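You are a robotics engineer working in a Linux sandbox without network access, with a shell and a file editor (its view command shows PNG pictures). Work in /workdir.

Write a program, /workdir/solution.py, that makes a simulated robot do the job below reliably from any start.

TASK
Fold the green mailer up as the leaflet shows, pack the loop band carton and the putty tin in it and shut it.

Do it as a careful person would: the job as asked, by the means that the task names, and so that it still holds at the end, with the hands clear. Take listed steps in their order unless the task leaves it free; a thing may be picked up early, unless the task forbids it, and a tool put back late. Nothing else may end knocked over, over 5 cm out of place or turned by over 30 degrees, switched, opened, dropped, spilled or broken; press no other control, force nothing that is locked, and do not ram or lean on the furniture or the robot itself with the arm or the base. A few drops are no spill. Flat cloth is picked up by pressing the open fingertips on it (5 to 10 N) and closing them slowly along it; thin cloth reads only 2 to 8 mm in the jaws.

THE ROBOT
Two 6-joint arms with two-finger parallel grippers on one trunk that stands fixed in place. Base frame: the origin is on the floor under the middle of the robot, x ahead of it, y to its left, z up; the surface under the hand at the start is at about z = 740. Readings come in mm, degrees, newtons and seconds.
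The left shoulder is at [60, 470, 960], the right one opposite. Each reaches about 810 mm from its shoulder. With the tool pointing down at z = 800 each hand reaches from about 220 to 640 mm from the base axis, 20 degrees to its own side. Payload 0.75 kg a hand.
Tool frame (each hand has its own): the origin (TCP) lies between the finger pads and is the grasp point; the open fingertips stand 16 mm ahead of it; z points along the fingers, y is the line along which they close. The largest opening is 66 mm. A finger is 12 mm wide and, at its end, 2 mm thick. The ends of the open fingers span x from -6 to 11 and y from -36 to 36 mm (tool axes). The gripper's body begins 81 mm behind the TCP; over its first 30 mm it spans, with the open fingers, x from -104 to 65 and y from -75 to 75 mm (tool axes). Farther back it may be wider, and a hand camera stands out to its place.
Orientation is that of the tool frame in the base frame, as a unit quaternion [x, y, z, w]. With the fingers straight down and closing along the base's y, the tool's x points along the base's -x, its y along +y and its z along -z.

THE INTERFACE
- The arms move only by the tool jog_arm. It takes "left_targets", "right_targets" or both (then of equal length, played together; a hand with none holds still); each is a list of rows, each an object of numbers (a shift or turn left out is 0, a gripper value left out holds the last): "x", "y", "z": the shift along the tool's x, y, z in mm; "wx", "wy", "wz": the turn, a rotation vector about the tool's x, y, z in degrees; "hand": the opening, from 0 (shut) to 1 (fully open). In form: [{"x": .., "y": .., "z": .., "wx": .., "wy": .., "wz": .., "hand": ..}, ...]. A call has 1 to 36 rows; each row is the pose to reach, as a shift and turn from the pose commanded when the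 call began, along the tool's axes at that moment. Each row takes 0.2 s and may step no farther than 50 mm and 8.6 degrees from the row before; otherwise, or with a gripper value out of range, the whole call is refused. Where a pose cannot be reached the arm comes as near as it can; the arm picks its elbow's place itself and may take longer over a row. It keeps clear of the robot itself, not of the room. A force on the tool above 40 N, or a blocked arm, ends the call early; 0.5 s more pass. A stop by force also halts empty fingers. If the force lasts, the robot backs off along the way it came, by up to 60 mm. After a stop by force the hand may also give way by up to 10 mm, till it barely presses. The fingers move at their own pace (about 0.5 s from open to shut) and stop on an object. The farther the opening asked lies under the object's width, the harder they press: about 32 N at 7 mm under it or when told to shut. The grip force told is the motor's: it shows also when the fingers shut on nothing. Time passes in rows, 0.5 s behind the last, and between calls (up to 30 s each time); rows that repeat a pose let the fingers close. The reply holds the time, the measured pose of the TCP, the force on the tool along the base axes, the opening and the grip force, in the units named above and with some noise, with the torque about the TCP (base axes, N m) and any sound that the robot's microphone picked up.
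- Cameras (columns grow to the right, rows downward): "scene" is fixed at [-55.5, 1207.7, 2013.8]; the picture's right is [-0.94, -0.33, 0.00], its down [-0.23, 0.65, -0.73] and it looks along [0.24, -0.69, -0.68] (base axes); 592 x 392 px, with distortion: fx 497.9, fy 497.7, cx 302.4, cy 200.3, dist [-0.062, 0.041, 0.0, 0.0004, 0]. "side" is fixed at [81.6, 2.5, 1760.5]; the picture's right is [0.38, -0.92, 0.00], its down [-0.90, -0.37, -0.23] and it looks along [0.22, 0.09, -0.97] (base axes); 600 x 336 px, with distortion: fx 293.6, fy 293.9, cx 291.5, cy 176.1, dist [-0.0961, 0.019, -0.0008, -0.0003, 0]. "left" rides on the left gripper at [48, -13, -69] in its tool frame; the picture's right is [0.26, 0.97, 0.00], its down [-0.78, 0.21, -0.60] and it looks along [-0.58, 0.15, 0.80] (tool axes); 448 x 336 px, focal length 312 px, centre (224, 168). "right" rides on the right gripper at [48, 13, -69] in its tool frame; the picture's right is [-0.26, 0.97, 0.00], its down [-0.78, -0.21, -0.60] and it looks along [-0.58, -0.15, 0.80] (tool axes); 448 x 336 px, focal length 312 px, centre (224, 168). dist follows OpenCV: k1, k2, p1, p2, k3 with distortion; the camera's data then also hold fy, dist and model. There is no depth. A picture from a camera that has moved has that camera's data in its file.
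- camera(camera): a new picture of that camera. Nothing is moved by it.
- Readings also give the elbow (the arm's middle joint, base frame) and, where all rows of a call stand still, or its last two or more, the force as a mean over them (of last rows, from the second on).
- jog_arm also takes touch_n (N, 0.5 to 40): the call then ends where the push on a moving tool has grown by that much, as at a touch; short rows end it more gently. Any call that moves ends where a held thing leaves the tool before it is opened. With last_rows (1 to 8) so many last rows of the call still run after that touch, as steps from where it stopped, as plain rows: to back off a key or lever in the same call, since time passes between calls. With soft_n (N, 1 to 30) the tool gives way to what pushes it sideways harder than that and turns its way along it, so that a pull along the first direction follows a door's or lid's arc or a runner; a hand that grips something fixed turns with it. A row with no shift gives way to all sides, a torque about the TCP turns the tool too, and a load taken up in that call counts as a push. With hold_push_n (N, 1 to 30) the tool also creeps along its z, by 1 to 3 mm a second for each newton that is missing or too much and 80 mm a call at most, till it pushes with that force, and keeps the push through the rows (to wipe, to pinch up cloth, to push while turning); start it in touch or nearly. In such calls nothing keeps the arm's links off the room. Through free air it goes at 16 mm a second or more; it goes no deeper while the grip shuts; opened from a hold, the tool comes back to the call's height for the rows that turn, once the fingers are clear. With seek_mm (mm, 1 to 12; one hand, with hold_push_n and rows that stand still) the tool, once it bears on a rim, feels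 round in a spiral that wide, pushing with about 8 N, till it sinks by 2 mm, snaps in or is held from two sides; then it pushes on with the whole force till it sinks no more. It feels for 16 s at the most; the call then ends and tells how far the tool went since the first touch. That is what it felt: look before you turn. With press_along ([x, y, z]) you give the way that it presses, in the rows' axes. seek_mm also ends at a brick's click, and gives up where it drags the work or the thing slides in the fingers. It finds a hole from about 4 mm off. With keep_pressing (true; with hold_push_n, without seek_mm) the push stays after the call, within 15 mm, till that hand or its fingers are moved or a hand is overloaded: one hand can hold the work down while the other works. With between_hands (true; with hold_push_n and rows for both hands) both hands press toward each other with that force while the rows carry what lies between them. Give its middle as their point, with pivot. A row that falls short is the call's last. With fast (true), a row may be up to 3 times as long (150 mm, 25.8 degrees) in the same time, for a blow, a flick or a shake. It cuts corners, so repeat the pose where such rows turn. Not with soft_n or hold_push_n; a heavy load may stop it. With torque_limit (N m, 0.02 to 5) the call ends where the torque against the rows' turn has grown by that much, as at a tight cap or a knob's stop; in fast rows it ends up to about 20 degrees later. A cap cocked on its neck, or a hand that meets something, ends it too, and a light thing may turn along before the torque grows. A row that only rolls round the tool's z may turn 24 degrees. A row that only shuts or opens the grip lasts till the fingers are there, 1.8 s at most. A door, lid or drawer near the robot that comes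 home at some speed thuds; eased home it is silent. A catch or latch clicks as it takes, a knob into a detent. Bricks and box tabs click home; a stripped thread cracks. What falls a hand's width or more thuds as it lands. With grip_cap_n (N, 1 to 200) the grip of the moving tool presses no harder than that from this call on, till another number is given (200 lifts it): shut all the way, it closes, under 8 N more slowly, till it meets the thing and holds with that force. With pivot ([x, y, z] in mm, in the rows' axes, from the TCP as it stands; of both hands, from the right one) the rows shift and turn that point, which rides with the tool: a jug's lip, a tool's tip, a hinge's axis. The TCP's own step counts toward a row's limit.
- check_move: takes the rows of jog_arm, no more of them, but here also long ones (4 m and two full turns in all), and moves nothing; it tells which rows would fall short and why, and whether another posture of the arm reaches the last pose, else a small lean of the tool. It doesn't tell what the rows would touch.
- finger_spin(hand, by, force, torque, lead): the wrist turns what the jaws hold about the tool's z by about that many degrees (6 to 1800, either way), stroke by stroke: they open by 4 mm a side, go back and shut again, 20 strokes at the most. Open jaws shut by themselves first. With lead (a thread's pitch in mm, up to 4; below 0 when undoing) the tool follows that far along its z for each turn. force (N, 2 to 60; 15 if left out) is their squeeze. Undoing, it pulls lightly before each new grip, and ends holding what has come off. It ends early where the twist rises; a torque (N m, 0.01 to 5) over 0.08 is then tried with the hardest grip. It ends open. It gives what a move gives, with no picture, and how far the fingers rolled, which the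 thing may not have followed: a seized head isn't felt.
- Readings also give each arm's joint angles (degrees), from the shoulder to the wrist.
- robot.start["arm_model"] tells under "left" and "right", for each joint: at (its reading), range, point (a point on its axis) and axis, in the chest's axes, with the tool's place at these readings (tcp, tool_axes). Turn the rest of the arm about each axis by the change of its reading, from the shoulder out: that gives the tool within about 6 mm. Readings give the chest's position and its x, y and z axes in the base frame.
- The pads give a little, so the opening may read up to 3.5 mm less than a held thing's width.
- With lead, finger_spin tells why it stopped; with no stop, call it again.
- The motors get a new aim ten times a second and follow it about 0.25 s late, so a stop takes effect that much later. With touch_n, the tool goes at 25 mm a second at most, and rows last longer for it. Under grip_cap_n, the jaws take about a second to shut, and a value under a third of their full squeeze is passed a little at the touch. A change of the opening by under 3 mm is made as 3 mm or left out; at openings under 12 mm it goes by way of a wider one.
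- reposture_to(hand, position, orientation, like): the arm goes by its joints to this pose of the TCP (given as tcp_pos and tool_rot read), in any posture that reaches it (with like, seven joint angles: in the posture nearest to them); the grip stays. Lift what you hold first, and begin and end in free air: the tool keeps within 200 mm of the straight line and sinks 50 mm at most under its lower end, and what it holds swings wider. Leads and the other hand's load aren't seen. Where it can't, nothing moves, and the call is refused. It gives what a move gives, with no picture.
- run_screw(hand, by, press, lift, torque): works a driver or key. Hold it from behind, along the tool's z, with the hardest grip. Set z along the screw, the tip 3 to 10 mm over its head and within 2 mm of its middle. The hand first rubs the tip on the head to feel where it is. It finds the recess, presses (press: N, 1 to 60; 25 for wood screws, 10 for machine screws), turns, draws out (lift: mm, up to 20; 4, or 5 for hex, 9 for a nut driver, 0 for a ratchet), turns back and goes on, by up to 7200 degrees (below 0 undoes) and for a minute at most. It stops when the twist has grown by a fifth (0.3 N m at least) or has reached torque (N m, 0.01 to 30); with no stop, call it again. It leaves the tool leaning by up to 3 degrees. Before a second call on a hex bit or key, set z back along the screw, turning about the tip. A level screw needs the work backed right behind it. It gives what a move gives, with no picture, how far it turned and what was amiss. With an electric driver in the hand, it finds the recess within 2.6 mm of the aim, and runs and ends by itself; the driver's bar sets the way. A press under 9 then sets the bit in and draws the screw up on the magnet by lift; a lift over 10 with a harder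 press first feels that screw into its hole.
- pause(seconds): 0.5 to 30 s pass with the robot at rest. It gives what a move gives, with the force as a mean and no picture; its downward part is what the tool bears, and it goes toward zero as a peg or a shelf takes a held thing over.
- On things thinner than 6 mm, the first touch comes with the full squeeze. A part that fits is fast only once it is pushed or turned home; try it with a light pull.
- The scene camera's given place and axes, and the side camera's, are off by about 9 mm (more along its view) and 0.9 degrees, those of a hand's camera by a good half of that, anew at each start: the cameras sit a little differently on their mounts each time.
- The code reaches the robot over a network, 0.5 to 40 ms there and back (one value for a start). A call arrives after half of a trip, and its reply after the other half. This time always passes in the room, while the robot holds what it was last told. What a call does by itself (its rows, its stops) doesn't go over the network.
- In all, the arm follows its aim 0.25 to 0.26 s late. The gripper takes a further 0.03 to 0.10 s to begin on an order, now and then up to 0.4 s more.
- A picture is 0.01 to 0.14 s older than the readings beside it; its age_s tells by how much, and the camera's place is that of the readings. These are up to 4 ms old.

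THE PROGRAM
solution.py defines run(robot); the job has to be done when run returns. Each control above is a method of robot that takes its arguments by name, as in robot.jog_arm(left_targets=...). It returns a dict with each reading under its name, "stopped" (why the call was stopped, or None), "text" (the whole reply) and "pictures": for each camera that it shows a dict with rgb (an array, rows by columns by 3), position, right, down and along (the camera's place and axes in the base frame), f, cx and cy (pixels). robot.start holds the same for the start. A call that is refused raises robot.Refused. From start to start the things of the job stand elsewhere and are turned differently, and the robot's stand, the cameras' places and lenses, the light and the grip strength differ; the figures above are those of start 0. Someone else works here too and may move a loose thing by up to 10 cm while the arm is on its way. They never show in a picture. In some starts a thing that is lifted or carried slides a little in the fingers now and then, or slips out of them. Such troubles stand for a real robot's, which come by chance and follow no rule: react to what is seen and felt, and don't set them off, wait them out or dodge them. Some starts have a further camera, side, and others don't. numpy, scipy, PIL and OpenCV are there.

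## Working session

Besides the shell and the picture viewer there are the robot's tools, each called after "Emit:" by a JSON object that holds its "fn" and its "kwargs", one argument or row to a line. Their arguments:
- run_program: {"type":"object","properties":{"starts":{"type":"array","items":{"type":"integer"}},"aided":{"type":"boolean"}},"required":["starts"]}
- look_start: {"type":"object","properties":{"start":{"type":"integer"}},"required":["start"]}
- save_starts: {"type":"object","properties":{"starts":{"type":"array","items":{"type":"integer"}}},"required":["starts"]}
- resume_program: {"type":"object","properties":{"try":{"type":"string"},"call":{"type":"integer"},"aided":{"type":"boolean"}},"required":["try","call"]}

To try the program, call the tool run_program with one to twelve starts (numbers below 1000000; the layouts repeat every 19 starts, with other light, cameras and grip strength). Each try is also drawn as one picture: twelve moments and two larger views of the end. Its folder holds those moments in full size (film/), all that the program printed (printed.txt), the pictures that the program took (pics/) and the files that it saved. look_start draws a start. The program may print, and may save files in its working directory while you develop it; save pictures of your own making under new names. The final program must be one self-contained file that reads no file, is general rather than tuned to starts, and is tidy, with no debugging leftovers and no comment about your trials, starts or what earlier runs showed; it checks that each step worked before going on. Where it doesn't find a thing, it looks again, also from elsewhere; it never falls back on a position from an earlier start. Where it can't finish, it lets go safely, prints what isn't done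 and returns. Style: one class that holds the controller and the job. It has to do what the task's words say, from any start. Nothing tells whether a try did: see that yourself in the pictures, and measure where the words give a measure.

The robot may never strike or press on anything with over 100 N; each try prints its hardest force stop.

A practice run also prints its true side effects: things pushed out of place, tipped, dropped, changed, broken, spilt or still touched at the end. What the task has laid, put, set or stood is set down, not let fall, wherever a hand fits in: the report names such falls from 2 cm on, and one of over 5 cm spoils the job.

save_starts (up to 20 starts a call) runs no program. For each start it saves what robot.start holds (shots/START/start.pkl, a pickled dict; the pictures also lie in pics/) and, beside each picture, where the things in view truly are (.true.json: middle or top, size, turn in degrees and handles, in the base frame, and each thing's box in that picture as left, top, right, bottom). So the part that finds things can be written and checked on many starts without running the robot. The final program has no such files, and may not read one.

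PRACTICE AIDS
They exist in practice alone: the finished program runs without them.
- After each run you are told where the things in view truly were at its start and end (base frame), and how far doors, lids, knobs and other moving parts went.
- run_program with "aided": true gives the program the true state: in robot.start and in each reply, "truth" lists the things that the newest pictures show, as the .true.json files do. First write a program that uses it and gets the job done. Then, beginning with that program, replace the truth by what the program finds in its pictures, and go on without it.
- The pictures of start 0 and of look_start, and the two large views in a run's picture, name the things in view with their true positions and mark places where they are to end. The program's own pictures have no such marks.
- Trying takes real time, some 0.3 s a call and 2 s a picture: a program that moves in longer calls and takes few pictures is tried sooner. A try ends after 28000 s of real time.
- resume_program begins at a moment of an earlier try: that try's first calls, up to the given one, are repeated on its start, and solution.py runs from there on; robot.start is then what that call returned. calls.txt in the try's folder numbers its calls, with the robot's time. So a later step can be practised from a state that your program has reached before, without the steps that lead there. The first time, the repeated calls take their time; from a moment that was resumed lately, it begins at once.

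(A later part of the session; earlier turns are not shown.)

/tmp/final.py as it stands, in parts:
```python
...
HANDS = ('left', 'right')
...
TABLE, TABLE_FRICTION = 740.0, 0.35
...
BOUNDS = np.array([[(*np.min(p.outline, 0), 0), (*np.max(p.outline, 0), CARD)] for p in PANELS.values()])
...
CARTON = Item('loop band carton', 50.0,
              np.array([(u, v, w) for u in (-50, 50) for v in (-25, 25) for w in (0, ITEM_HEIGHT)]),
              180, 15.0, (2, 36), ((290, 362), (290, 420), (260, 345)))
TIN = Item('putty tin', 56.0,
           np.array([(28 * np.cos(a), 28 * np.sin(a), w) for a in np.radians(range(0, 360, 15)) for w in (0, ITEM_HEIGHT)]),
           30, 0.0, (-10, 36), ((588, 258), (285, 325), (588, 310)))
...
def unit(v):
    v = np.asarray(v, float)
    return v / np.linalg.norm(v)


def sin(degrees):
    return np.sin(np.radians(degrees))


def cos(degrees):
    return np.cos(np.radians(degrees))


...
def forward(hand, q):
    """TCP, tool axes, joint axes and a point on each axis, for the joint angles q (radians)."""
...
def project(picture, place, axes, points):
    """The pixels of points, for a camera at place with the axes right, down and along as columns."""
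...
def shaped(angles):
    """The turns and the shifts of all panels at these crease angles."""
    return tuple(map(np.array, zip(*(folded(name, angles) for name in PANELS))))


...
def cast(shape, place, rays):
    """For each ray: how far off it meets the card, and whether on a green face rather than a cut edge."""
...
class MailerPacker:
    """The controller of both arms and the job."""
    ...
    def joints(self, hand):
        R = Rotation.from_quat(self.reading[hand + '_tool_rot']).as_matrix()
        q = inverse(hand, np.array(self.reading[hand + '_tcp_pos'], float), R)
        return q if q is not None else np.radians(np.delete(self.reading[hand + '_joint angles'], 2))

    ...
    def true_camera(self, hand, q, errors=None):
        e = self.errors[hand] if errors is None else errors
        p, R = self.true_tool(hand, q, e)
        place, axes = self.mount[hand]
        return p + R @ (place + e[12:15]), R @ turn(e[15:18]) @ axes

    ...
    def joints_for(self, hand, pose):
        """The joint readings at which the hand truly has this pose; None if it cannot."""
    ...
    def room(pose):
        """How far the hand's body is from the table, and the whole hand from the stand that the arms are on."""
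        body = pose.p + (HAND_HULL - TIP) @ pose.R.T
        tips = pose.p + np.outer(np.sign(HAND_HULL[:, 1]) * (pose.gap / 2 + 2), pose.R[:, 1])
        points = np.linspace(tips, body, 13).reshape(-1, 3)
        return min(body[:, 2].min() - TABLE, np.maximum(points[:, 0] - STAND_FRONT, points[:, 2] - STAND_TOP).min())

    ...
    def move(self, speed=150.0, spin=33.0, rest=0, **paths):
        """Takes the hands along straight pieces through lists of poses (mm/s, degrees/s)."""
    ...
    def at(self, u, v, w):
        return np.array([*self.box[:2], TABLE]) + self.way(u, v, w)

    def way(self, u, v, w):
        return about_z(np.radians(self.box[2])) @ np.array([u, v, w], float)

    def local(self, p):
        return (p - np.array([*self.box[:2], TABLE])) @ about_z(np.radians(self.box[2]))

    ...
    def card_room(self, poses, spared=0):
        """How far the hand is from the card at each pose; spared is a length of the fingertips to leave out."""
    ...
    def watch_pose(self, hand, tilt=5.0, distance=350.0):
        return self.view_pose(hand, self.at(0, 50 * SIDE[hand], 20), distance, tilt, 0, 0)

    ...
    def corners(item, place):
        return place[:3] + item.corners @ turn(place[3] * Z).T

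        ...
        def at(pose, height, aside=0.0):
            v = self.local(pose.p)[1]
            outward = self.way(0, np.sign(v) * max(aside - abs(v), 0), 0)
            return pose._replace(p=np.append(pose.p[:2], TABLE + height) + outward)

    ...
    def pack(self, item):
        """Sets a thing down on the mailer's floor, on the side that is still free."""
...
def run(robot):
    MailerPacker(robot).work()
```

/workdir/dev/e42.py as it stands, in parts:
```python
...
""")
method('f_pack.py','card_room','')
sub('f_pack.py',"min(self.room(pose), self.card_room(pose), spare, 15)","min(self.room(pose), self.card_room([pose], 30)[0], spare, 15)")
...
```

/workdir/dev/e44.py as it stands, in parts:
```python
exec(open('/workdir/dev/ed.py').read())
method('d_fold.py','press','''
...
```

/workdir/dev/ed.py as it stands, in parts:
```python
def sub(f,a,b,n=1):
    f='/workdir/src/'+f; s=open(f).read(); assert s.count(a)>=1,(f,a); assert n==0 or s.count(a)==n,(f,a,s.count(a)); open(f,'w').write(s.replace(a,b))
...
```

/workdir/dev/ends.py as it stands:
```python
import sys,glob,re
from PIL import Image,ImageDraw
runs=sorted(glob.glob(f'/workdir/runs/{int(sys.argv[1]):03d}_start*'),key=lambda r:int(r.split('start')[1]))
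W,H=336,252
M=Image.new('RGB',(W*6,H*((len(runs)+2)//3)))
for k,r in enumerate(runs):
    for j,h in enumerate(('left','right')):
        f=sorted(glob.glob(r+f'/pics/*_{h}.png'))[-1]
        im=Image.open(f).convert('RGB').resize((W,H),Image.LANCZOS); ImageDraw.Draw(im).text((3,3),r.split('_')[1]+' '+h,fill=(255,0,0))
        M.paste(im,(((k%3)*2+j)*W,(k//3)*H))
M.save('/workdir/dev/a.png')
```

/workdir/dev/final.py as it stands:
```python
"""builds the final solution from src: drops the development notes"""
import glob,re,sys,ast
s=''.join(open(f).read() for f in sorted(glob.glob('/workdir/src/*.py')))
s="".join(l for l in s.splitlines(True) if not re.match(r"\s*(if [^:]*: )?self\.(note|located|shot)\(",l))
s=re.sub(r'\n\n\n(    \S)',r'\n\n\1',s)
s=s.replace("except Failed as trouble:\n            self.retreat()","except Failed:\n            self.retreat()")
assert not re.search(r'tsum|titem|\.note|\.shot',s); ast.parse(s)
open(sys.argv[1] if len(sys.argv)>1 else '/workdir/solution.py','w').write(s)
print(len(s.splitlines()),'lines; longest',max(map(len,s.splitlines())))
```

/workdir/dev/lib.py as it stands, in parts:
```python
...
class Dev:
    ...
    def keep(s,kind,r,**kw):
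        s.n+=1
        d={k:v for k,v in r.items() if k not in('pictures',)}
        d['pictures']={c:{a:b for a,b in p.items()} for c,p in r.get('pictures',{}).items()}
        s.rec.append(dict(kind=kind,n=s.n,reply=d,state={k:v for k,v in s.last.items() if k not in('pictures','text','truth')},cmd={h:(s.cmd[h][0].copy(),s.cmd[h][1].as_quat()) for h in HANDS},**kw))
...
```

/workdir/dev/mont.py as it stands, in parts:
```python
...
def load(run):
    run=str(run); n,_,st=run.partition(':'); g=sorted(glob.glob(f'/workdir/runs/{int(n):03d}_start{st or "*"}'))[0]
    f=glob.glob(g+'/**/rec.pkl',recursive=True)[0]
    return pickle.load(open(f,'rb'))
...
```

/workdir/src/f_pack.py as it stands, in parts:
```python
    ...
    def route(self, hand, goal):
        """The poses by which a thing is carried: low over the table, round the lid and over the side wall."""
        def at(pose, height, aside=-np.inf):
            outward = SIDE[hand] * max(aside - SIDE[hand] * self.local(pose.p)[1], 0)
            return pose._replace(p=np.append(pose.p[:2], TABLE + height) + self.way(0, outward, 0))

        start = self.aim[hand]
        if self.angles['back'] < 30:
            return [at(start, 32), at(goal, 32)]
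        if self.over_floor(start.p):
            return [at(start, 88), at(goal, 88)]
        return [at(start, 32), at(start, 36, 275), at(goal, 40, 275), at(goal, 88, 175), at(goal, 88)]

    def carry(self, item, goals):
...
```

```bash
cd /workdir; cat > dev/t35.py <<'EOF'
# offline: packing from displaced places; least room of hand and load to the card
import sys,pickle,subprocess,numpy as np
from multiprocessing import Pool
subprocess.run('cp solution.py /tmp/keep.py; python3 dev/final.py >/dev/null; cp solution.py /tmp/fin.py; cp /tmp/keep.py solution.py',shell=True,cwd='/workdir')
exec(open('/tmp/fin.py').read())
class T(MailerPacker):
    def __init__(s,item,place):
        s.__dict__.update(pickle.load(open('/workdir/runs/081_start320/snap_left.pkl','rb')))
        s.item,s.true,s.log,s.least,s.lload,s.stand=item,np.array(place,float),[],(99,''),99,99; s.reading={}; s.held=None
        s.aim={h:s.watch_pose(h) for h in HANDS}; s.sync()
        if item is TIN: s.packed=[CARTON.name]; s.places[CARTON.name]=np.append(s.at(2,36,3),0)
    def sync(s):
        for h in HANDS:
            p,R=forward(h,s.joints_for(h,s.aim[h]))[:2]
            s.reading.update({h+'_tcp_pos':p,h+'_tool_rot':Rotation.from_matrix(R).as_quat(),h+'_gripper_width':s.aim[h].gap,h+'_finger_force':0})
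    def look(s,h): return {'h':h}
    def spot_item(s,item,pic):
        pose=s.aim[pic['h']]; eye,axes=s.true_camera(pic['h'],s.joints(pic['h'])); P=s.corners(item,s.true)[1::2]
        d,_=cast(shaped(s.angles),s.local(eye),np.array([unit(s.local(p)-s.local(eye)) for p in P]))
        px=project(dict(f=312,cx=224,cy=168),eye,axes,P)
        vis=((d>np.linalg.norm(P-eye,axis=1))&(px>0).all(1)&(px<[448,336]).all(1)).mean()
        return s.true.copy(),0.9*vis**2
    def slid(s,*a): return 0.
    def holds(s,h,i): return True
    def press(s,**k): s.move(**k)
    def draw_out(s,hand,item,place,toward):
        s.log.append('draw'); MailerPacker.draw_out(s,hand,item,place,toward); s.true[:2]=s.places[item.name][:2]
    def play(s,plan):
        for h,rows in plan.items():
            poses=[r[0] for r in rows]; r=s.card_room(poses,0)
            r2=np.array([x if p.p[2]>TABLE+30 else 99 for x,p in zip(r,poses)])
            if r2.min()<s.least[0]: s.least=(round(r2.min()),sys._getframe(2).f_code.co_name+'/'+sys._getframe(3).f_code.co_name)
            s.stand=min(s.stand,min(s.room(p) for p in poses))
            if s.load and s.load[0]==h:
                g=s.load[2][0]; C=s.corners(s.item,s.true); C=np.vstack([C,(C+np.roll(C,2,0))/2,(C+np.roll(C,4,0))/2]); C=(C-g.p)@g.R
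                tn,sh=shaped(s.angles)
                for p in poses:
                    flat=(s.local(p.p+C@p.R.T)-sh[:,None])@tn
                    s.lload=min(s.lload,np.linalg.norm(flat-np.clip(flat,BOUNDS[:,:1],BOUNDS[:,1:]),axis=-1)[1:].min())
            s.aim[h],s.drift[h],s.command[h]=rows[-1]
        s.sync(); return 0
def one(a):
    k,x,y,yaw=a; item=(CARTON,TIN)[k]; t=T(item,[x,y,TABLE,yaw])
    C=np.array([t.local(c) for c in t.corners(item,t.true)])
    C=np.vstack([C,(C+np.roll(C,2,0))/2,(C+np.roll(C,4,0))/2])
    if ((abs(C[:,0])<68)&(abs(C[:,1])<106)).any() or t.corners(item,t.true)[:,0].min()<180: return None
    t.places[item.name]=np.array([290,362*np.sign(y),TABLE,0]) if k==0 or x<450 else np.array([588,258*np.sign(y),TABLE,0])
    try: t.pack(item); res='ok'
    except Failed as e: res=str(e)[-40:]
    return a,res,t.least,round(t.lload),round(t.stand),t.log
if __name__=='__main__':
    A=[]
    for k,(cx,cy) in((1,(588,-258)),(1,(588,258)),(1,(285,-325)),(0,(290,362)),(0,(260,345)),(0,(290,-362))):
        for r in(50,100):
            for a in range(0,360,30): A.append((k,round(cx+r*cos(a)),round(cy+r*sin(a)),(a*7)%180))
    with Pool(8) as P: R=[r for r in P.map(one,A) if r]
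    bad=[r for r in R if r[1]!='ok' or r[2][0]<6 or r[3]<5 or r[4]<5 or r[5]]
    print(len(R),len(bad))
    for r in bad: print(r)
EOF
nproc; time python3 dev/t35.py
```

```text
2
127 38
((1, 688, -258, 0), 'ok', (13, 'swing/carry'), 19, 53, ['draw'])
((1, 675, -208, 30), 'ok', (21, 'carry/pack'), 19, 53, ['draw'])
((1, 638, -171, 60), 'ok', (13, 'swing/carry'), 19, 53, ['draw'])
((1, 675, -308, 150), 'ok', (13, 'swing/carry'), 19, 53, ['draw'])
((1, 688, 258, 0), 'ok', (18, 'swing/carry'), 21, 53, ['draw'])
((1, 675, 308, 30), 'ok', (18, 'swing/carry'), 21, 53, ['draw'])
((1, 501, 208, 30), 'ok', (15, 'press/draw_out'), 21, 67, ['draw'])
((1, 638, 171, 120), 'ok', (18, 'swing/carry'), 21, 53, ['draw'])
((1, 675, 208, 150), 'ok', (18, 'swing/carry'), 21, 53, ['draw'])
((0, 240, 449, 120), 'ok', (19, 'swing/carry'), 5, 19, ['draw'])
((0, 240, 275, 60), 'ok', (19, 'swing/carry'), 5, 17, ['draw'])
((0, 260, 395, 90), 'ok', (5, 'swing/carry'), 4, 10, [])
((0, 235, 388, 120), 'ok', (19, 'swing/carry'), 5, 31, ['draw'])
((0, 235, 302, 60), 'ok', (19, 'swing/carry'), 5, 20, ['draw'])
((0, 260, 295, 90), 'ok', (5, 'swing/carry'), 4, 10, [])
((0, 260, 445, 90), 'ok', (5, 'swing/carry'), 4, 10, [])
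((0, 260, 245, 90), 'ok', (5, 'swing/carry'), 4, 10, [])
((0, 340, -362, 0), 'ok', (16, 'swing/carry'), 1, 24, [])
((0, 333, -337, 30), 'ok', (16, 'swing/carry'), 1, 79, [])
((0, 315, -319, 60), 'ok', (16, 'swing/carry'), 1, 69, [])
((0, 290, -312, 90), 'ok', (16, 'swing/carry'), 1, 40, [])
((0, 265, -319, 120), 'ok', (16, 'swing/carry'), 1, 32, [])
((0, 247, -337, 150), 'ok', (16, 'swing/carry'), 1, 22, [])
((0, 240, -362, 0), 'ok', (16, 'swing/carry'), 1, 23, [])
((0, 247, -387, 30), 'ok', (16, 'swing/carry'), 1, 22, [])
((0, 265, -405, 60), 'ok', (16, 'swing/carry'), 1, 32, [])
((0, 290, -412, 90), 'ok', (16, 'swing/carry'), 1, 40, [])
((0, 315, -405, 120), 'ok', (16, 'swing/carry'), 1, 42, [])
((0, 333, -387, 150), 'ok', (16, 'swing/carry'), 1, 20, [])
((0, 390, -362, 0), 'ok', (16, 'swing/carry'), 1, 64, [])
((0, 377, -312, 30), 'ok', (16, 'swing/carry'), 1, 79, [])
((0, 340, -275, 60), 'ok', (16, 'swing/carry'), 1, 79, [])
((0, 290, -262, 90), 'ok', (16, 'swing/carry'), 1, 40, [])
((0, 240, -275, 120), 'ok', (16, 'swing/carry'), 1, 17, ['draw'])
((0, 240, -449, 60), 'ok', (16, 'swing/carry'), 1, 19, ['draw'])
((0, 290, -462, 90), 'ok', (16, 'swing/carry'), 1, 40, [])
((0, 340, -449, 120), 'ok', (16, 'swing/carry'), 1, 62, [])
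((0, 377, -412, 150), 'ok', (16, 'swing/carry'), 1, 59, [])
real	0m24.871s
user	0m46.268s
sys	0m1.725s
```

```bash
cd /workdir; cat > /tmp/e.py <<'EOF'
exec(open('dev/ed.py').read())
sub('f_pack.py','''        return [at(start, 32), at(start, 36, 275), at(goal, 40, 275), at(goal, 88, 175), at(goal, 88)]
''','''        gate = goal._replace(p=goal.p - self.way(18, 0, 0))
        return [at(start, 32), at(start, 36, 275), at(gate, 40, 275), at(gate, 88, 175), at(goal, 88)]
''')
EOF
python3 /tmp/e.py; sh dev/go.sh; python3 dev/t35.py | awk 'NR==1 || !/draw/' | head -20; sh dev/go.sh; python3 dev/fake.py 5 6; grep SNAP runs/081_start32[07]/log.txt
```

```text
127 15
calls 319 pics 60 sim s 613 cpu 51


runs/081_start320/log.txt:39 SNAP cal
runs/081_start320/log.txt:60 SNAP aside
runs/081_start320/log.txt:111 SNAP back
runs/081_start320/log.txt:137 SNAP front
runs/081_start320/log.txt:164 SNAP ears
runs/081_start320/log.txt:228 SNAP right
runs/081_start320/log.txt:269 SNAP left
runs/081_start320/log.txt:320 SNAP packed
runs/081_start320/log.txt:362 SNAP shut
runs/081_start320/log.txt:363 SNAP end
runs/081_start327/log.txt:39 SNAP cal
runs/081_start327/log.txt:64 SNAP aside
runs/081_start327/log.txt:114 SNAP back
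runs/081_start327/log.txt:140 SNAP front
runs/081_start327/log.txt:167 SNAP ears
runs/081_start327/log.txt:229 SNAP right
runs/081_start327/log.txt:273 SNAP left
runs/081_start327/log.txt:327 SNAP packed
runs/081_start327/log.txt:372 SNAP shut
runs/081_start327/log.txt:373 SNAP end
```

Emit:
{"fn": "run_program", "kwargs": {
  "starts": [341,350,360,361,362,363,364,365],
  "aided": true
}}

```text
start 341: the program ran to its end; ended at 903 s after 417 calls; force stops 0; side effects: none; picture: runs/083_start341/film.png
truly, at the start (base frame, mm): green mailer middle [324.0, -86.0, 741.0], turned -78.0 degrees; loop band carton middle [348.0, 343.0, 749.0], turned 99.0 degrees; green mailer inside top [327.0, -85.0, 743.0], turned -78.0 degrees; putty tin middle [562.0, -261.0, 749.0], turned -169.0 degrees; green mailer right outer wall middle [350.0, -213.0, 741.0], turned to 0.0 degrees (shut 90.0, open 0.0); green mailer right back ear middle [439.0, -186.0, 741.0], turned to 0.0 degrees (shut 90.0, open 0.0); green mailer right wall top middle [358.0, -247.0, 741.0], turned to 0.0 degrees (shut 90.0, open 0.0); green mailer right inner wall middle [365.0, -280.0, 741.0], turned to 0.0 degrees (shut 90.0, open 0.0); green mailer back wall middle [415.0, -66.0, 741.0], turned to -0.0 degrees (shut 90.0, open 0.0); green mailer left inner wall middle [282.0, 109.0, 741.0], turned to 0.0 degrees (shut 90.0, open 0.0); green mailer left wall top middle [289.0, 76.0, 741.0], turned to 0.0 degrees (shut 90.0, open 0.0); green mailer right front ear middle [259.0, -224.0, 741.0], turned to -0.0 degrees (shut 90.0, open 0.0); green mailer left back ear middle [388.0, 53.0, 741.0], turned to 0.0 degrees (shut 90.0, open 0.0); green mailer left outer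 wall middle [297.0, 42.0, 741.0], turned to 0.0 degrees (shut 90.0, open 0.0); green mailer right lid wing middle [528.0, -155.0, 741.0], turned to 0.0 degrees (shut 90.0, open 0.0); green mailer front wall middle [233.0, -105.0, 741.0], turned to 0.0 degrees (shut 90.0, open 0.0)
truly, at the end (base frame, mm): green mailer middle [408.0, 3.0, 741.0], turned -92.0 degrees; loop band carton middle [413.0, 41.0, 752.0], turned 0.0 degrees; green mailer inside top [412.0, 3.0, 743.0], turned -92.0 degrees; putty tin middle [398.0, -33.0, 752.0], turned -170.0 degrees; thumb nut middle [450.0, 375.0, 747.0], turned 180.0 degrees; thumb nut middle [450.0, 435.0, 747.0], turned 180.0 degrees; thumb nut middle [510.0, 375.0, 747.0], turned 180.0 degrees; thumb nut middle [510.0, 435.0, 747.0], turned 180.0 degrees; cover rail middle [480.0, 504.0, 744.0], turned 0.0 degrees; cover rail middle [480.0, 560.0, 744.0], turned 0.0 degrees; green mailer left wall top middle [411.0, 98.0, 805.0], turned to 89.4 degrees (shut 90.0, open 0.0); green mailer right wall top middle [406.0, -92.0, 805.0], turned to 90.4 degrees (shut 90.0, open 0.0); green mailer left front ear middle [376.0, 99.0, 772.0], turned to 89.5 degrees (shut 90.0, open 0.0); green mailer left outer wall middle [411.0, 102.0, 773.0], turned to 89.6 degrees (shut 90.0, open 0.0); green mailer right outer wall middle [406.0, -95.0, 773.0], turned to 89.6 degrees (shut 90.0, open 0.0); green mailer right front ear middle [371.0, -91.0, 772.0], turned to 89.5 degrees (shut 90.0, open 0.0)
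truly, parts that move: green mailer right outer wall turns from 90 (shut) to 0 (open) degrees: 0 at the start, -0.1 to 90.4 on the way, 89.6 at the end; green mailer right back ear turns from 90 (shut) to 0 (open) degrees: 0 at the start, -62 to 148 on the way, 89.6 at the end; green mailer right wall top turns from 90 (shut) to 0 (open) degrees: 0 at the start, 0 to 98.3 on the way, 90.4 at the end; green mailer right inner wall turns from 90 (shut) to 0 (open) degrees: 0 at the start, 0 to 108.3 on the way, 89 at the end; green mailer back wall turns from 90 (shut) to 0 (open) degrees: -0 at the start, -0.1 to 157.2 on the way, 90.7 at the end; green mailer left inner wall turns from 90 (shut) to 0 (open) degrees: 0 at the start, -0.1 to 110.5 on the way, 89.9 at the end; green mailer left wall top turns from 90 (shut) to 0 (open) degrees: 0 at the start, 0 to 92.1 on the way, 89.4 at the end; green mailer right front ear turns from 90 (shut) to 0 (open) degrees: -0 at the start, -63.9 to 139.9 on the way, 89.5 at the end

start 350: the program ran to its end; ended at 845 s after 389 calls; force stops 0; side effects: none; picture: runs/083_start350/film.png
truly, at the start (base frame, mm): green mailer middle [327.0, 32.0, 741.0], turned -64.0 degrees; loop band carton middle [442.0, 305.0, 749.0], turned 152.0 degrees; green mailer inside top [330.0, 34.0, 743.0], turned -64.0 degrees; putty tin middle [386.0, -280.0, 749.0], turned 50.0 degrees; green mailer left back ear middle [355.0, 182.0, 741.0], turned to 0.0 degrees (shut 90.0, open 0.0); green mailer left outer wall middle [270.0, 149.0, 741.0], turned to 0.0 degrees (shut 90.0, open 0.0); green mailer left wall top middle [254.0, 181.0, 741.0], turned to 0.0 degrees (shut 90.0, open 0.0); green mailer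 back wall middle [410.0, 73.0, 741.0], turned to -0.0 degrees (shut 90.0, open 0.0); green mailer left inner wall middle [239.0, 211.0, 741.0], turned to 0.0 degrees (shut 90.0, open 0.0); green mailer right front ear middle [298.0, -118.0, 741.0], turned to -0.0 degrees (shut 90.0, open 0.0); green mailer right outer wall middle [383.0, -85.0, 741.0], turned to 0.0 degrees (shut 90.0, open 0.0); green mailer right wall top middle [399.0, -116.0, 741.0], turned to 0.0 degrees (shut 90.0, open 0.0); green mailer left lid wing middle [445.0, 213.0, 741.0], turned to 0.0 degrees (shut 90.0, open 0.0); green mailer left front ear middle [191.0, 102.0, 741.0], turned to -0.0 degrees (shut 90.0, open 0.0); green mailer right inner wall middle [414.0, -147.0, 741.0], turned to 0.0 degrees (shut 90.0, open 0.0); green mailer lid middle [492.0, 113.0, 741.0], turned to -0.0 degrees (shut 90.0, open 0.0)
truly, at the end (base frame, mm): green mailer middle [412.0, -5.0, 741.0], turned -90.0 degrees; loop band carton middle [416.0, 33.0, 752.0], turned 0.0 degrees; green mailer inside top [416.0, -5.0, 743.0], turned -90.0 degrees; putty tin middle [401.0, -41.0, 752.0], turned 80.0 degrees; thumb nut middle [450.0, 425.0, 747.0], turned 180.0 degrees; thumb nut middle [450.0, 485.0, 747.0], turned 180.0 degrees; thumb nut middle [510.0, 425.0, 747.0], turned 180.0 degrees; thumb nut middle [510.0, 485.0, 747.0], turned 180.0 degrees; cover rail middle [480.0, 554.0, 744.0], turned 0.0 degrees; cover rail middle [480.0, 610.0, 744.0], turned 0.0 degrees; green mailer right wall top middle [412.0, -101.0, 805.0], turned to 90.4 degrees (shut 90.0, open 0.0); green mailer left wall top middle [413.0, 90.0, 805.0], turned to 88.1 degrees (shut 90.0, open 0.0); green mailer right front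 ear middle [377.0, -100.0, 772.0], turned to 89.5 degrees (shut 90.0, open 0.0); green mailer right outer wall middle [412.0, -104.0, 773.0], turned to 89.6 degrees (shut 90.0, open 0.0); green mailer right inner wall middle [412.0, -97.0, 773.0], turned to 89.0 degrees (shut 90.0, open 0.0); green mailer right lid wing middle [413.0, -93.0, 779.0], turned to 89.0 degrees (shut 90.0, open 0.0)
truly, parts that move: green mailer left back ear turns from 90 (shut) to 0 (open) degrees: 0 at the start, -62.2 to 141.7 on the way, 89.6 at the end; green mailer left outer wall turns from 90 (shut) to 0 (open) degrees: 0 at the start, 0 to 90.4 on the way, 89.6 at the end; green mailer left wall top turns from 90 (shut) to 0 (open) degrees: 0 at the start, 0 to 95.9 on the way, 88.1 at the end; green mailer back wall turns from 90 (shut) to 0 (open) degrees: -0 at the start, -0.1 to 157.2 on the way, 90.7 at the end; green mailer left inner wall turns from 90 (shut) to 0 (open) degrees: 0 at the start, 0 to 110.5 on the way, 91.3 at the end; green mailer right front ear turns from 90 (shut) to 0 (open) degrees: -0 at the start, -68.2 to 141.3 on the way, 89.5 at the end; green mailer right outer wall turns from 90 (shut) to 0 (open) degrees: 0 at the start, -0.1 to 90.4 on the way, 89.6 at the end; green mailer right wall top turns from 90 (shut) to 0 (open) degrees: 0 at the start, 0 to 98.2 on the way, 90.4 at the end

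start 360: the program ran to its end; ended at 910 s after 433 calls; force stops 0; side effects: none; picture: runs/083_start360/film.png
truly, at the start (base frame, mm): green mailer middle [324.0, -86.0, 741.0], turned -78.0 degrees; loop band carton middle [348.0, 343.0, 749.0], turned 99.0 degrees; green mailer inside top [327.0, -85.0, 743.0], turned -78.0 degrees; putty tin middle [562.0, -261.0, 749.0], turned -169.0 degrees; green mailer right outer wall middle [350.0, -213.0, 741.0], turned to 0.0 degrees (shut 90.0, open 0.0); green mailer right back ear middle [439.0, -186.0, 741.0], turned to 0.0 degrees (shut 90.0, open 0.0); green mailer right wall top middle [358.0, -247.0, 741.0], turned to 0.0 degrees (shut 90.0, open 0.0); green mailer right inner wall middle [365.0, -280.0, 741.0], turned to 0.0 degrees (shut 90.0, open 0.0); green mailer right front ear middle [259.0, -224.0, 741.0], turned to -0.0 degrees (shut 90.0, open 0.0); green mailer back wall middle [415.0, -66.0, 741.0], turned to -0.0 degrees (shut 90.0, open 0.0); green mailer right lid wing middle [528.0, -155.0, 741.0], turned to 0.0 degrees (shut 90.0, open 0.0); green mailer front wall middle [233.0, -105.0, 741.0], turned to 0.0 degrees (shut 90.0, open 0.0); green mailer left inner wall middle [282.0, 109.0, 741.0], turned to 0.0 degrees (shut 90.0, open 0.0); green mailer left wall top middle [289.0, 76.0, 741.0], turned to 0.0 degrees (shut 90.0, open 0.0); green mailer lid middle [504.0, -48.0, 741.0], turned to -0.0 degrees (shut 90.0, open 0.0); green mailer left outer wall middle [297.0, 42.0, 741.0], turned to 0.0 degrees (shut 90.0, open 0.0)
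truly, at the end (base frame, mm): green mailer middle [403.0, -6.0, 741.0], turned -91.0 degrees; loop band carton middle [407.0, 33.0, 752.0], turned 0.0 degrees; green mailer inside top [407.0, -6.0, 743.0], turned -91.0 degrees; putty tin middle [393.0, -41.0, 752.0], turned -170.0 degrees; thumb nut middle [450.0, 375.0, 747.0], turned 180.0 degrees; thumb nut middle [450.0, 435.0, 747.0], turned 180.0 degrees; thumb nut middle [510.0, 375.0, 747.0], turned 180.0 degrees; thumb nut middle [510.0, 435.0, 747.0], turned 180.0 degrees; cover rail middle [480.0, 504.0, 744.0], turned 0.0 degrees; cover rail middle [480.0, 560.0, 744.0], turned 0.0 degrees; green mailer right wall top middle [401.0, -101.0, 804.0], turned to 90.8 degrees (shut 90.0, open 0.0); green mailer left wall top middle [404.0, 89.0, 805.0], turned to 88.8 degrees (shut 90.0, open 0.0); green mailer right outer wall middle [401.0, -105.0, 773.0], turned to 89.6 degrees (shut 90.0, open 0.0); green mailer right front ear middle [367.0, -101.0, 772.0], turned to 89.5 degrees (shut 90.0, open 0.0); green mailer right inner wall middle [401.0, -98.0, 773.0], turned to 89.0 degrees (shut 90.0, open 0.0); green mailer right lid wing middle [401.0, -94.0, 779.0], turned to 88.6 degrees (shut 90.0, open 0.0)
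truly, parts that move: green mailer right outer wall turns from 90 (shut) to 0 (open) degrees: 0 at the start, -0.1 to 90.4 on the way, 89.6 at the end; green mailer right back ear turns from 90 (shut) to 0 (open) degrees: 0 at the start, -61.5 to 149.9 on the way, 89.6 at the end; green mailer right wall top turns from 90 (shut) to 0 (open) degrees: 0 at the start, 0 to 98.4 on the way, 90.8 at the end; green mailer right inner wall turns from 90 (shut) to 0 (open) degrees: 0 at the start, -0.1 to 109 on the way, 89 at the end; green mailer right front ear turns from 90 (shut) to 0 (open) degrees: -0 at the start, -72 to 140.7 on the way, 89.5 at the end; green mailer back wall turns from 90 (shut) to 0 (open) degrees: -0 at the start, -0 to 157 on the way, 91.1 at the end; green mailer right lid wing turns from 90 (shut) to 0 (open) degrees: 0 at the start, 0 to 93.1 on the way, 88.6 at the end; green mailer front wall turns from 90 (shut) to 0 (open) degrees: 0 at the start, 0 to 159.1 on the way, 89.2 at the end

start 361: the program ran to its end; ended at 864 s after 396 calls; force stops 0; side effects: none; picture: runs/083_start361/film.png
truly, at the start (base frame, mm): green mailer middle [348.0, 68.0, 741.0], turned -107.0 degrees; loop band carton middle [416.0, 370.0, 749.0], turned 153.0 degrees; green mailer inside top [352.0, 67.0, 743.0], turned -107.0 degrees; putty tin middle [296.0, -256.0, 749.0], turned 154.0 degrees; green mailer right wall top middle [301.0, -90.0, 741.0], turned to 0.0 degrees (shut 90.0, open 0.0); green mailer right outer wall middle [311.0, -56.0, 741.0], turned to 0.0 degrees (shut 90.0, open 0.0); green mailer right inner wall middle [291.0, -123.0, 741.0], turned to 0.0 degrees (shut 90.0, open 0.0); green mailer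 right back ear middle [401.0, -76.0, 741.0], turned to 0.0 degrees (shut 90.0, open 0.0); green mailer right front ear middle [225.0, -23.0, 741.0], turned to -0.0 degrees (shut 90.0, open 0.0); green mailer left inner wall middle [406.0, 259.0, 741.0], turned to 0.0 degrees (shut 90.0, open 0.0); green mailer left wall top middle [396.0, 226.0, 741.0], turned to 0.0 degrees (shut 90.0, open 0.0); green mailer right lid wing middle [494.0, -91.0, 741.0], turned to 0.0 degrees (shut 90.0, open 0.0); green mailer left outer wall middle [386.0, 193.0, 741.0], turned to 0.0 degrees (shut 90.0, open 0.0); green mailer back wall middle [438.0, 41.0, 741.0], turned to -0.0 degrees (shut 90.0, open 0.0); green mailer left back ear middle [471.0, 159.0, 741.0], turned to 0.0 degrees (shut 90.0, open 0.0); green mailer left front ear middle [296.0, 212.0, 741.0], turned to -0.0 degrees (shut 90.0, open 0.0)
truly, at the end (base frame, mm): green mailer middle [403.0, -8.0, 741.0], turned -91.0 degrees; loop band carton middle [406.0, 29.0, 752.0], turned -1.0 degrees; green mailer inside top [407.0, -8.0, 743.0], turned -91.0 degrees; putty tin middle [392.0, -43.0, 752.0], turned -177.0 degrees; thumb nut middle [450.0, 475.0, 747.0], turned 180.0 degrees; thumb nut middle [450.0, 535.0, 747.0], turned 180.0 degrees; thumb nut middle [510.0, 475.0, 747.0], turned 180.0 degrees; thumb nut middle [510.0, 535.0, 747.0], turned 180.0 degrees; cover rail middle [480.0, 604.0, 744.0], turned 0.0 degrees; green mailer right wall top middle [401.0, -103.0, 804.0], turned to 90.6 degrees (shut 90.0, open 0.0); green mailer right front ear middle [367.0, -102.0, 772.0], turned to 89.5 degrees (shut 90.0, open 0.0); green mailer right outer wall middle [401.0, -106.0, 773.0], turned to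 89.6 degrees (shut 90.0, open 0.0); green mailer left wall top middle [405.0, 88.0, 805.0], turned to 89.9 degrees (shut 90.0, open 0.0); green mailer right inner wall middle [401.0, -99.0, 773.0], turned to 88.8 degrees (shut 90.0, open 0.0); green mailer right lid wing middle [402.0, -95.0, 779.0], turned to 89.0 degrees (shut 90.0, open 0.0); green mailer right back ear middle [435.0, -103.0, 771.0], turned to 89.6 degrees (shut 90.0, open 0.0)
truly, parts that move: green mailer right wall top turns from 90 (shut) to 0 (open) degrees: 0 at the start, 0 to 98.2 on the way, 90.6 at the end; green mailer right outer wall turns from 90 (shut) to 0 (open) degrees: 0 at the start, -0.1 to 90.4 on the way, 89.6 at the end; green mailer right inner wall turns from 90 (shut) to 0 (open) degrees: 0 at the start, 0 to 110.8 on the way, 88.8 at the end; green mailer right back ear turns from 90 (shut) to 0 (open) degrees: 0 at the start, -63.1 to 147.1 on the way, 89.6 at the end; green mailer right front ear turns from 90 (shut) to 0 (open) degrees: -0 at the start, -69.4 to 140.4 on the way, 89.5 at the end; green mailer left inner wall turns from 90 (shut) to 0 (open) degrees: 0 at the start, 0 to 110.1 on the way, 89.5 at the end; green mailer left wall top turns from 90 (shut) to 0 (open) degrees: 0 at the start, 0 to 98.4 on the way, 89.9 at the end; green mailer right lid wing turns from 90 (shut) to 0 (open) degrees: 0 at the start, -0.1 to 93.7 on the way, 89 at the end

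start 362: the program ran to its end; ended at 808 s after 363 calls; force stops 0; side effects: none; picture: runs/083_start362/film.png
truly, at the start (base frame, mm): green mailer middle [303.0, 65.0, 741.0], turned -102.0 degrees; loop band carton middle [302.0, 439.0, 749.0], turned 100.0 degrees; green mailer inside top [307.0, 64.0, 743.0], turned -102.0 degrees; putty tin middle [421.0, -266.0, 749.0], turned 132.0 degrees; green mailer right back ear middle [368.0, -74.0, 741.0], turned to 0.0 degrees (shut 90.0, open 0.0); green mailer right outer wall middle [277.0, -63.0, 741.0], turned to 0.0 degrees (shut 90.0, open 0.0); green mailer right wall top middle [270.0, -97.0, 741.0], turned to 0.0 degrees (shut 90.0, open 0.0); green mailer right inner wall middle [263.0, -130.0, 741.0], turned to 0.0 degrees (shut 90.0, open 0.0); green mailer right lid wing middle [462.0, -81.0, 741.0], turned to 0.0 degrees (shut 90.0, open 0.0); green mailer back wall middle [394.0, 46.0, 741.0], turned to -0.0 degrees (shut 90.0, open 0.0); green mailer right front ear middle [188.0, -37.0, 741.0], turned to -0.0 degrees (shut 90.0, open 0.0); green mailer left inner wall middle [344.0, 260.0, 741.0], turned to 0.0 degrees (shut 90.0, open 0.0); green mailer left back ear middle [418.0, 166.0, 741.0], turned to 0.0 degrees (shut 90.0, open 0.0); green mailer left wall top middle [337.0, 226.0, 741.0], turned to 0.0 degrees (shut 90.0, open 0.0); green mailer lid middle [484.0, 27.0, 741.0], turned to -0.0 degrees (shut 90.0, open 0.0); thumb nut middle [460.0, 425.0, 747.0], turned -180.0 degrees
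truly, at the end (base frame, mm): green mailer middle [402.0, -4.0, 741.0], turned -91.0 degrees; loop band carton middle [402.0, 33.0, 752.0], turned -1.0 degrees; green mailer inside top [406.0, -4.0, 743.0], turned -91.0 degrees; putty tin middle [391.0, -38.0, 752.0], turned 162.0 degrees; thumb nut middle [400.0, 425.0, 747.0], turned -180.0 degrees; thumb nut middle [400.0, 485.0, 747.0], turned -180.0 degrees; thumb nut middle [460.0, 425.0, 747.0], turned -180.0 degrees; thumb nut middle [460.0, 485.0, 747.0], turned -180.0 degrees; cover rail middle [430.0, 554.0, 744.0], turned 0.0 degrees; cover rail middle [430.0, 610.0, 744.0], turned 0.0 degrees; green mailer right wall top middle [401.0, -99.0, 804.0], turned to 93.4 degrees (shut 90.0, open 0.0); green mailer left wall top middle [404.0, 92.0, 804.0], turned to 93.6 degrees (shut 90.0, open 0.0); green mailer right outer wall middle [401.0, -102.0, 773.0], turned to 89.6 degrees (shut 90.0, open 0.0); green mailer right front ear middle [366.0, -98.0, 772.0], turned to 89.5 degrees (shut 90.0, open 0.0); green mailer right inner wall middle [401.0, -95.0, 773.0], turned to 86.1 degrees (shut 90.0, open 0.0); green mailer right lid wing middle [402.0, -91.0, 779.0], turned to 88.9 degrees (shut 90.0, open 0.0)
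truly, parts that move: green mailer right back ear turns from 90 (shut) to 0 (open) degrees: 0 at the start, -62.4 to 140 on the way, 89.6 at the end; green mailer right outer wall turns from 90 (shut) to 0 (open) degrees: 0 at the start, -0.1 to 90.4 on the way, 89.6 at the end; green mailer right wall top turns from 90 (shut) to 0 (open) degrees: 0 at the start, 0 to 98.3 on the way, 93.4 at the end; green mailer right inner wall turns from 90 (shut) to 0 (open) degrees: 0 at the start, 0 to 108.7 on the way, 86.1 at the end; green mailer right lid wing turns from 90 (shut) to 0 (open) degrees: 0 at the start, 0 to 93.9 on the way, 88.9 at the end; green mailer back wall turns from 90 (shut) to 0 (open) degrees: -0 at the start, -0 to 157.3 on the way, 90.7 at the end; green mailer right front ear turns from 90 (shut) to 0 (open) degrees: -0 at the start, -63.6 to 142.7 on the way, 89.5 at the end; green mailer left inner wall turns from 90 (shut) to 0 (open) degrees: 0 at the start, -0.1 to 109 on the way, 85.7 at the end

start 363: the program ran to its end; ended at 857 s after 396 calls; force stops 0; side effects: none; picture: runs/083_start363/film.png
truly, at the start (base frame, mm): green mailer middle [350.0, 25.0, 741.0], turned -124.0 degrees; loop band carton middle [395.0, 333.0, 749.0], turned 117.0 degrees; green mailer inside top [353.0, 23.0, 743.0], turned -124.0 degrees; putty tin middle [337.0, -236.0, 749.0], turned -42.0 degrees; green mailer right back ear middle [357.0, -128.0, 741.0], turned to 0.0 degrees (shut 90.0, open 0.0); green mailer right outer wall middle [277.0, -83.0, 741.0], turned to 0.0 degrees (shut 90.0, open 0.0); green mailer right wall top middle [257.0, -112.0, 741.0], turned to 0.0 degrees (shut 90.0, open 0.0);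 green mailer back wall middle [427.0, -28.0, 741.0], turned to -0.0 degrees (shut 90.0, open 0.0); green mailer right inner wall middle [238.0, -140.0, 741.0], turned to 0.0 degrees (shut 90.0, open 0.0); green mailer left front ear middle [343.0, 178.0, 741.0], turned to -0.0 degrees (shut 90.0, open 0.0); green mailer right lid wing middle [441.0, -171.0, 741.0], turned to 0.0 degrees (shut 90.0, open 0.0); green mailer left wall top middle [443.0, 161.0, 741.0], turned to 0.0 degrees (shut 90.0, open 0.0); green mailer left outer wall middle [423.0, 132.0, 741.0], turned to 0.0 degrees (shut 90.0, open 0.0); green mailer right front ear middle [205.0, -25.0, 741.0], turned to -0.0 degrees (shut 90.0, open 0.0); green mailer left inner wall middle [462.0, 190.0, 741.0], turned to 0.0 degrees (shut 90.0, open 0.0); green mailer lid middle [503.0, -79.0, 741.0], turned to -0.0 degrees (shut 90.0, open 0.0)
truly, at the end (base frame, mm): green mailer middle [401.0, -7.0, 741.0], turned -90.0 degrees; loop band carton middle [406.0, 27.0, 752.0], turned 0.0 degrees; green mailer inside top [405.0, -7.0, 743.0], turned -90.0 degrees; putty tin middle [391.0, -42.0, 752.0], turned -73.0 degrees; thumb nut middle [450.0, 425.0, 747.0], turned -180.0 degrees; thumb nut middle [450.0, 485.0, 747.0], turned -180.0 degrees; thumb nut middle [510.0, 425.0, 747.0], turned -180.0 degrees; thumb nut middle [510.0, 485.0, 747.0], turned -180.0 degrees; cover rail middle [480.0, 554.0, 744.0], turned 0.0 degrees; cover rail middle [480.0, 610.0, 744.0], turned 0.0 degrees; green mailer right wall top middle [400.0, -103.0, 805.0], turned to 89.1 degrees (shut 90.0, open 0.0); green mailer right outer wall middle [400.0, -106.0, 773.0], turned to 89.6 degrees (shut 90.0, open 0.0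); green mailer right front ear middle [366.0, -102.0, 772.0], turned to 89.5 degrees (shut 90.0, open 0.0); green mailer left wall top middle [401.0, 88.0, 805.0], turned to 89.6 degrees (shut 90.0, open 0.0); green mailer right inner wall middle [400.0, -99.0, 774.0], turned to 91.4 degrees (shut 90.0, open 0.0); green mailer right lid wing middle [401.0, -95.0, 779.0], turned to 87.9 degrees (shut 90.0, open 0.0)
truly, parts that move: green mailer right back ear turns from 90 (shut) to 0 (open) degrees: 0 at the start, -52.9 to 148.9 on the way, 89.6 at the end; green mailer right outer wall turns from 90 (shut) to 0 (open) degrees: 0 at the start, -0.1 to 90.4 on the way, 89.6 at the end; green mailer right wall top turns from 90 (shut) to 0 (open) degrees: 0 at the start, 0 to 97.9 on the way, 89.1 at the end; green mailer back wall turns from 90 (shut) to 0 (open) degrees: -0 at the start, -0.1 to 154.5 on the way, 91 at the end; green mailer right inner wall turns from 90 (shut) to 0 (open) degrees: 0 at the start, 0 to 110.3 on the way, 91.4 at the end; green mailer left front ear turns from 90 (shut) to 0 (open) degrees: -0 at the start, -62.1 to 142.5 on the way, 89.5 at the end; green mailer right lid wing turns from 90 (shut) to 0 (open) degrees: 0 at the start, 0 to 93.3 on the way, 87.9 at the end; green mailer left wall top turns from 90 (shut) to 0 (open) degrees: 0 at the start, 0 to 98.2 on the way, 89.6 at the end

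start 364: the program ran to its end; ended at 857 s after 405 calls; force stops 0; side effects: none; picture: runs/083_start364/film.png
truly, at the start (base frame, mm): green mailer middle [319.0, 31.0, 741.0], turned -70.0 degrees; loop band carton middle [475.0, 318.0, 749.0], turned -75.0 degrees; green mailer inside top [323.0, 32.0, 743.0], turned -70.0 degrees; putty tin middle [238.0, -265.0, 749.0], turned -142.0 degrees; green mailer right outer wall middle [363.0, -91.0, 741.0], turned to 0.0 degrees (shut 90.0, open 0.0); green mailer right wall top middle [375.0, -124.0, 741.0], turned to 0.0 degrees (shut 90.0, open 0.0); green mailer right front ear middle [274.0, -115.0, 741.0], turned to -0.0 degrees (shut 90.0, open 0.0); green mailer right inner wall middle [387.0, -156.0, 741.0], turned to 0.0 degrees (shut 90.0, open 0.0); green mailer right back ear middle [447.0, -53.0, 741.0], turned to 0.0 degrees (shut 90.0, open 0.0); green mailer left lid wing middle [455.0, 198.0, 741.0], turned to 0.0 degrees (shut 90.0, open 0.0); green mailer left back ear middle [363.0, 177.0, 741.0], turned to 0.0 degrees (shut 90.0, open 0.0); green mailer front wall middle [232.0, -1.0, 741.0], turned to 0.0 degrees (shut 90.0, open 0.0); green mailer back wall middle [406.0, 63.0, 741.0], turned to -0.0 degrees (shut 90.0, open 0.0); green mailer left inner wall middle [251.0, 218.0, 741.0], turned to 0.0 degrees (shut 90.0, open 0.0); green mailer left wall top middle [262.0, 186.0, 741.0], turned to 0.0 degrees (shut 90.0, open 0.0); green mailer left outer wall middle [274.0, 153.0, 741.0], turned to 0.0 degrees (shut 90.0, open 0.0)
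truly, at the end (base frame, mm): green mailer middle [403.0, -8.0, 741.0], turned -91.0 degrees; loop band carton middle [406.0, 30.0, 752.0], turned 180.0 degrees; green mailer inside top [407.0, -8.0, 743.0], turned -91.0 degrees; putty tin middle [391.0, -43.0, 752.0], turned 126.0 degrees; thumb nut middle [400.0, 475.0, 747.0], turned 180.0 degrees; thumb nut middle [460.0, 475.0, 747.0], turned 180.0 degrees; thumb nut middle [400.0, 535.0, 747.0], turned 180.0 degrees; thumb nut middle [460.0, 535.0, 747.0], turned 180.0 degrees; cover rail middle [430.0, 604.0, 744.0], turned 0.0 degrees; green mailer right wall top middle [402.0, -103.0, 804.0], turned to 91.5 degrees (shut 90.0, open 0.0); green mailer left wall top middle [404.0, 87.0, 804.0], turned to 90.4 degrees (shut 90.0, open 0.0); cover rail middle [430.0, 660.0, 744.0], turned 0.0 degrees; green mailer right front ear middle [368.0, -103.0, 772.0], turned to 89.5 degrees (shut 90.0, open 0.0); green mailer right outer wall middle [402.0, -107.0, 773.0], turned to 89.6 degrees (shut 90.0, open 0.0); green mailer right inner wall middle [402.0, -99.0, 773.0], turned to 88.0 degrees (shut 90.0, open 0.0); green mailer right lid wing middle [403.0, -95.0, 779.0], turned to 88.9 degrees (shut 90.0, open 0.0)
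truly, parts that move: green mailer right outer wall turns from 90 (shut) to 0 (open) degrees: 0 at the start, -0.1 to 90.4 on the way, 89.6 at the end; green mailer right wall top turns from 90 (shut) to 0 (open) degrees: 0 at the start, 0 to 98.3 on the way, 91.5 at the end; green mailer right front ear turns from 90 (shut) to 0 (open) degrees: -0 at the start, -69.1 to 140.1 on the way, 89.5 at the end; green mailer right inner wall turns from 90 (shut) to 0 (open) degrees: 0 at the start, 0 to 111.1 on the way, 88 at the end; green mailer right back ear turns from 90 (shut) to 0 (open) degrees: 0 at the start, -68.1 to 149.6 on the way, 89.6 at the end; green mailer left lid wing turns from 90 (shut) to 0 (open) degrees: 0 at the start, -28.5 to 93.3 on the way, 89 at the end; green mailer left back ear turns from 90 (shut) to 0 (open) degrees: 0 at the start, -68.1 to 139.8 on the way, 89.6 at the end; green mailer front wall turns from 90 (shut) to 0 (open) degrees: 0 at the start, 0 to 158.2 on the way, 89.3 at the end

start 365: the program ran to its end; ended at 824 s after 375 calls; force stops 0; side effects: none; picture: runs/083_start365/film.png
truly, at the start (base frame, mm): green mailer middle [273.0, 41.0, 741.0], turned -88.0 degrees; loop band carton middle [268.0, 416.0, 749.0], turned 51.0 degrees; green mailer inside top [277.0, 41.0, 743.0], turned -88.0 degrees; putty tin middle [453.0, -277.0, 749.0], turned -178.0 degrees; green mailer right back ear middle [369.0, -78.0, 741.0], turned to 0.0 degrees (shut 90.0, open 0.0); green mailer right outer wall middle [278.0, -89.0, 741.0], turned to 0.0 degrees (shut 90.0, open 0.0); green mailer left back ear middle [360.0, 166.0, 741.0], turned to 0.0 degrees (shut 90.0, open 0.0); green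 mailer right wall top middle [279.0, -124.0, 741.0], turned to 0.0 degrees (shut 90.0, open 0.0); green mailer back wall middle [366.0, 44.0, 741.0], turned to -0.0 degrees (shut 90.0, open 0.0); green mailer left lid wing middle [454.0, 158.0, 741.0], turned to 0.0 degrees (shut 90.0, open 0.0); green mailer left inner wall middle [266.0, 240.0, 741.0], turned to 0.0 degrees (shut 90.0, open 0.0); green mailer right lid wing middle [462.0, -63.0, 741.0], turned to 0.0 degrees (shut 90.0, open 0.0); green mailer right inner wall middle [280.0, -158.0, 741.0], turned to 0.0 degrees (shut 90.0, open 0.0); green mailer left wall top middle [267.0, 206.0, 741.0], turned to 0.0 degrees (shut 90.0, open 0.0); green mailer lid middle [457.0, 48.0, 741.0], turned to -0.0 degrees (shut 90.0, open 0.0); green mailer left outer wall middle [268.0, 171.0, 741.0], turned to 0.0 degrees (shut 90.0, open 0.0)
truly, at the end (base frame, mm): green mailer middle [398.0, -13.0, 741.0], turned -91.0 degrees; loop band carton middle [403.0, 25.0, 752.0], turned 179.0 degrees; green mailer inside top [402.0, -13.0, 743.0], turned -91.0 degrees; putty tin middle [389.0, -48.0, 752.0], turned -179.0 degrees; thumb nut middle [400.0, 475.0, 747.0], turned 180.0 degrees; thumb nut middle [460.0, 475.0, 747.0], turned 180.0 degrees; thumb nut middle [400.0, 535.0, 747.0], turned 180.0 degrees; thumb nut middle [460.0, 535.0, 747.0], turned 180.0 degrees; cover rail middle [430.0, 604.0, 744.0], turned 0.0 degrees; green mailer right wall top middle [396.0, -108.0, 804.0], turned to 91.8 degrees (shut 90.0, open 0.0); cover rail middle [430.0, 660.0, 744.0], turned 0.0 degrees; green mailer right outer wall middle [396.0, -111.0, 773.0], turned to 89.6 degrees (shut 90.0, open 0.0); green mailer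 right front ear middle [362.0, -107.0, 772.0], turned to 89.5 degrees (shut 90.0, open 0.0); green mailer left wall top middle [400.0, 82.0, 805.0], turned to 89.7 degrees (shut 90.0, open 0.0); green mailer right inner wall middle [396.0, -104.0, 773.0], turned to 87.7 degrees (shut 90.0, open 0.0); green mailer right lid wing middle [397.0, -100.0, 779.0], turned to 88.9 degrees (shut 90.0, open 0.0)
truly, parts that move: green mailer right back ear turns from 90 (shut) to 0 (open) degrees: 0 at the start, -65.7 to 148.2 on the way, 89.6 at the end; green mailer right outer wall turns from 90 (shut) to 0 (open) degrees: 0 at the start, -0.1 to 90.4 on the way, 89.6 at the end; green mailer left back ear turns from 90 (shut) to 0 (open) degrees: 0 at the start, -65.7 to 144.9 on the way, 89.6 at the end; green mailer right wall top turns from 90 (shut) to 0 (open) degrees: 0 at the start, 0 to 98.3 on the way, 91.8 at the end; green mailer back wall turns from 90 (shut) to 0 (open) degrees: -0 at the start, -0 to 158.3 on the way, 90.9 at the end; green mailer left lid wing turns from 90 (shut) to 0 (open) degrees: 0 at the start, -28.8 to 92.3 on the way, 89 at the end; green mailer left inner wall turns from 90 (shut) to 0 (open) degrees: 0 at the start, -0.1 to 110.9 on the way, 89.7 at the end; green mailer right lid wing turns from 90 (shut) to 0 (open) degrees: 0 at the start, -0.2 to 95.2 on the way, 88.9 at the end
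```

```bash
cd /workdir; for s in 341 350 360 361 362 363 364 365; do echo "== $s: $(tail -1 runs/083_start$s/printed.txt)"; grep -E "slid|TROUBLE|AGAIN|carried False|gripped" runs/083_start$s/log.txt | cut -c1-60 | tr '\n' ';'; echo; done; python3 dev/ends.py 83
```

```text
== 341: 
54 gripped 48.10 22.50;55 slid 1.18;58 slid 0.84;81 gripped 54.00 20.30;100 AGAIN the mailer is not within reach;332 gripped 48.50 22.60;333 slid -0.33;339 slid -0.33;359 gripped 54.00 21.30;
== 350: 
50 gripped 48.30 20.20;51 slid -0.65;54 slid -0.83;71 gripped 53.80 21.60;306 gripped 48.10 24.60;307 slid -0.77;313 slid -0.73;331 gripped 53.80 22.60;
== 360: 
54 gripped 47.90 27.50;55 slid 0.15;58 slid -0.04;81 gripped 53.80 24.90;100 AGAIN the mailer is not within reach;186 TROUBLE a hand met something on its way @415,12,741 y-4 ;196 AGAIN the front wall does not stand;348 gripped 47.90 27.30;349 slid 0.39;355 slid 0.47;373 gripped 53.80 24.70;
== 361: 
50 gripped 48.10 24.40;51 slid 1.31;54 slid 1.22;71 gripped 54.00 19.60;306 gripped 48.10 24.10;307 slid -1.39;313 slid -1.33;333 gripped 53.90 22.20;
== 362: 
52 gripped 54.30 18.70;280 gripped 48.30 20.00;281 slid -1.15;287 slid -1.44;305 gripped 54.30 18.20;
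== 363: 
50 gripped 48.20 18.50;51 slid -0.25;54 slid -0.72;71 gripped 54.00 19.60;90 AGAIN the mailer is not within reach;313 gripped 48.20 19.00;314 slid 2.53;320 slid 2.03;338 gripped 54.40 19.10;
== 364: 
50 gripped 48.40 18.80;51 slid 0.90;55 carried False 178.47,-58.88,27.52 T 478,314,749 y-74 t0;69 gripped 48.40 18.90;70 slid -0.32;73 slid -1.56;90 gripped 54.00 19.10;315 gripped 48.40 19.00;316 slid 0.10;322 slid 0.28;342 gripped 54.20 19.60;
== 365: 
52 gripped 54.00 25.20;287 gripped 48.00 30.60;288 slid 0.68;295 slid 0.05;315 gripped 54.00 25.50;
```

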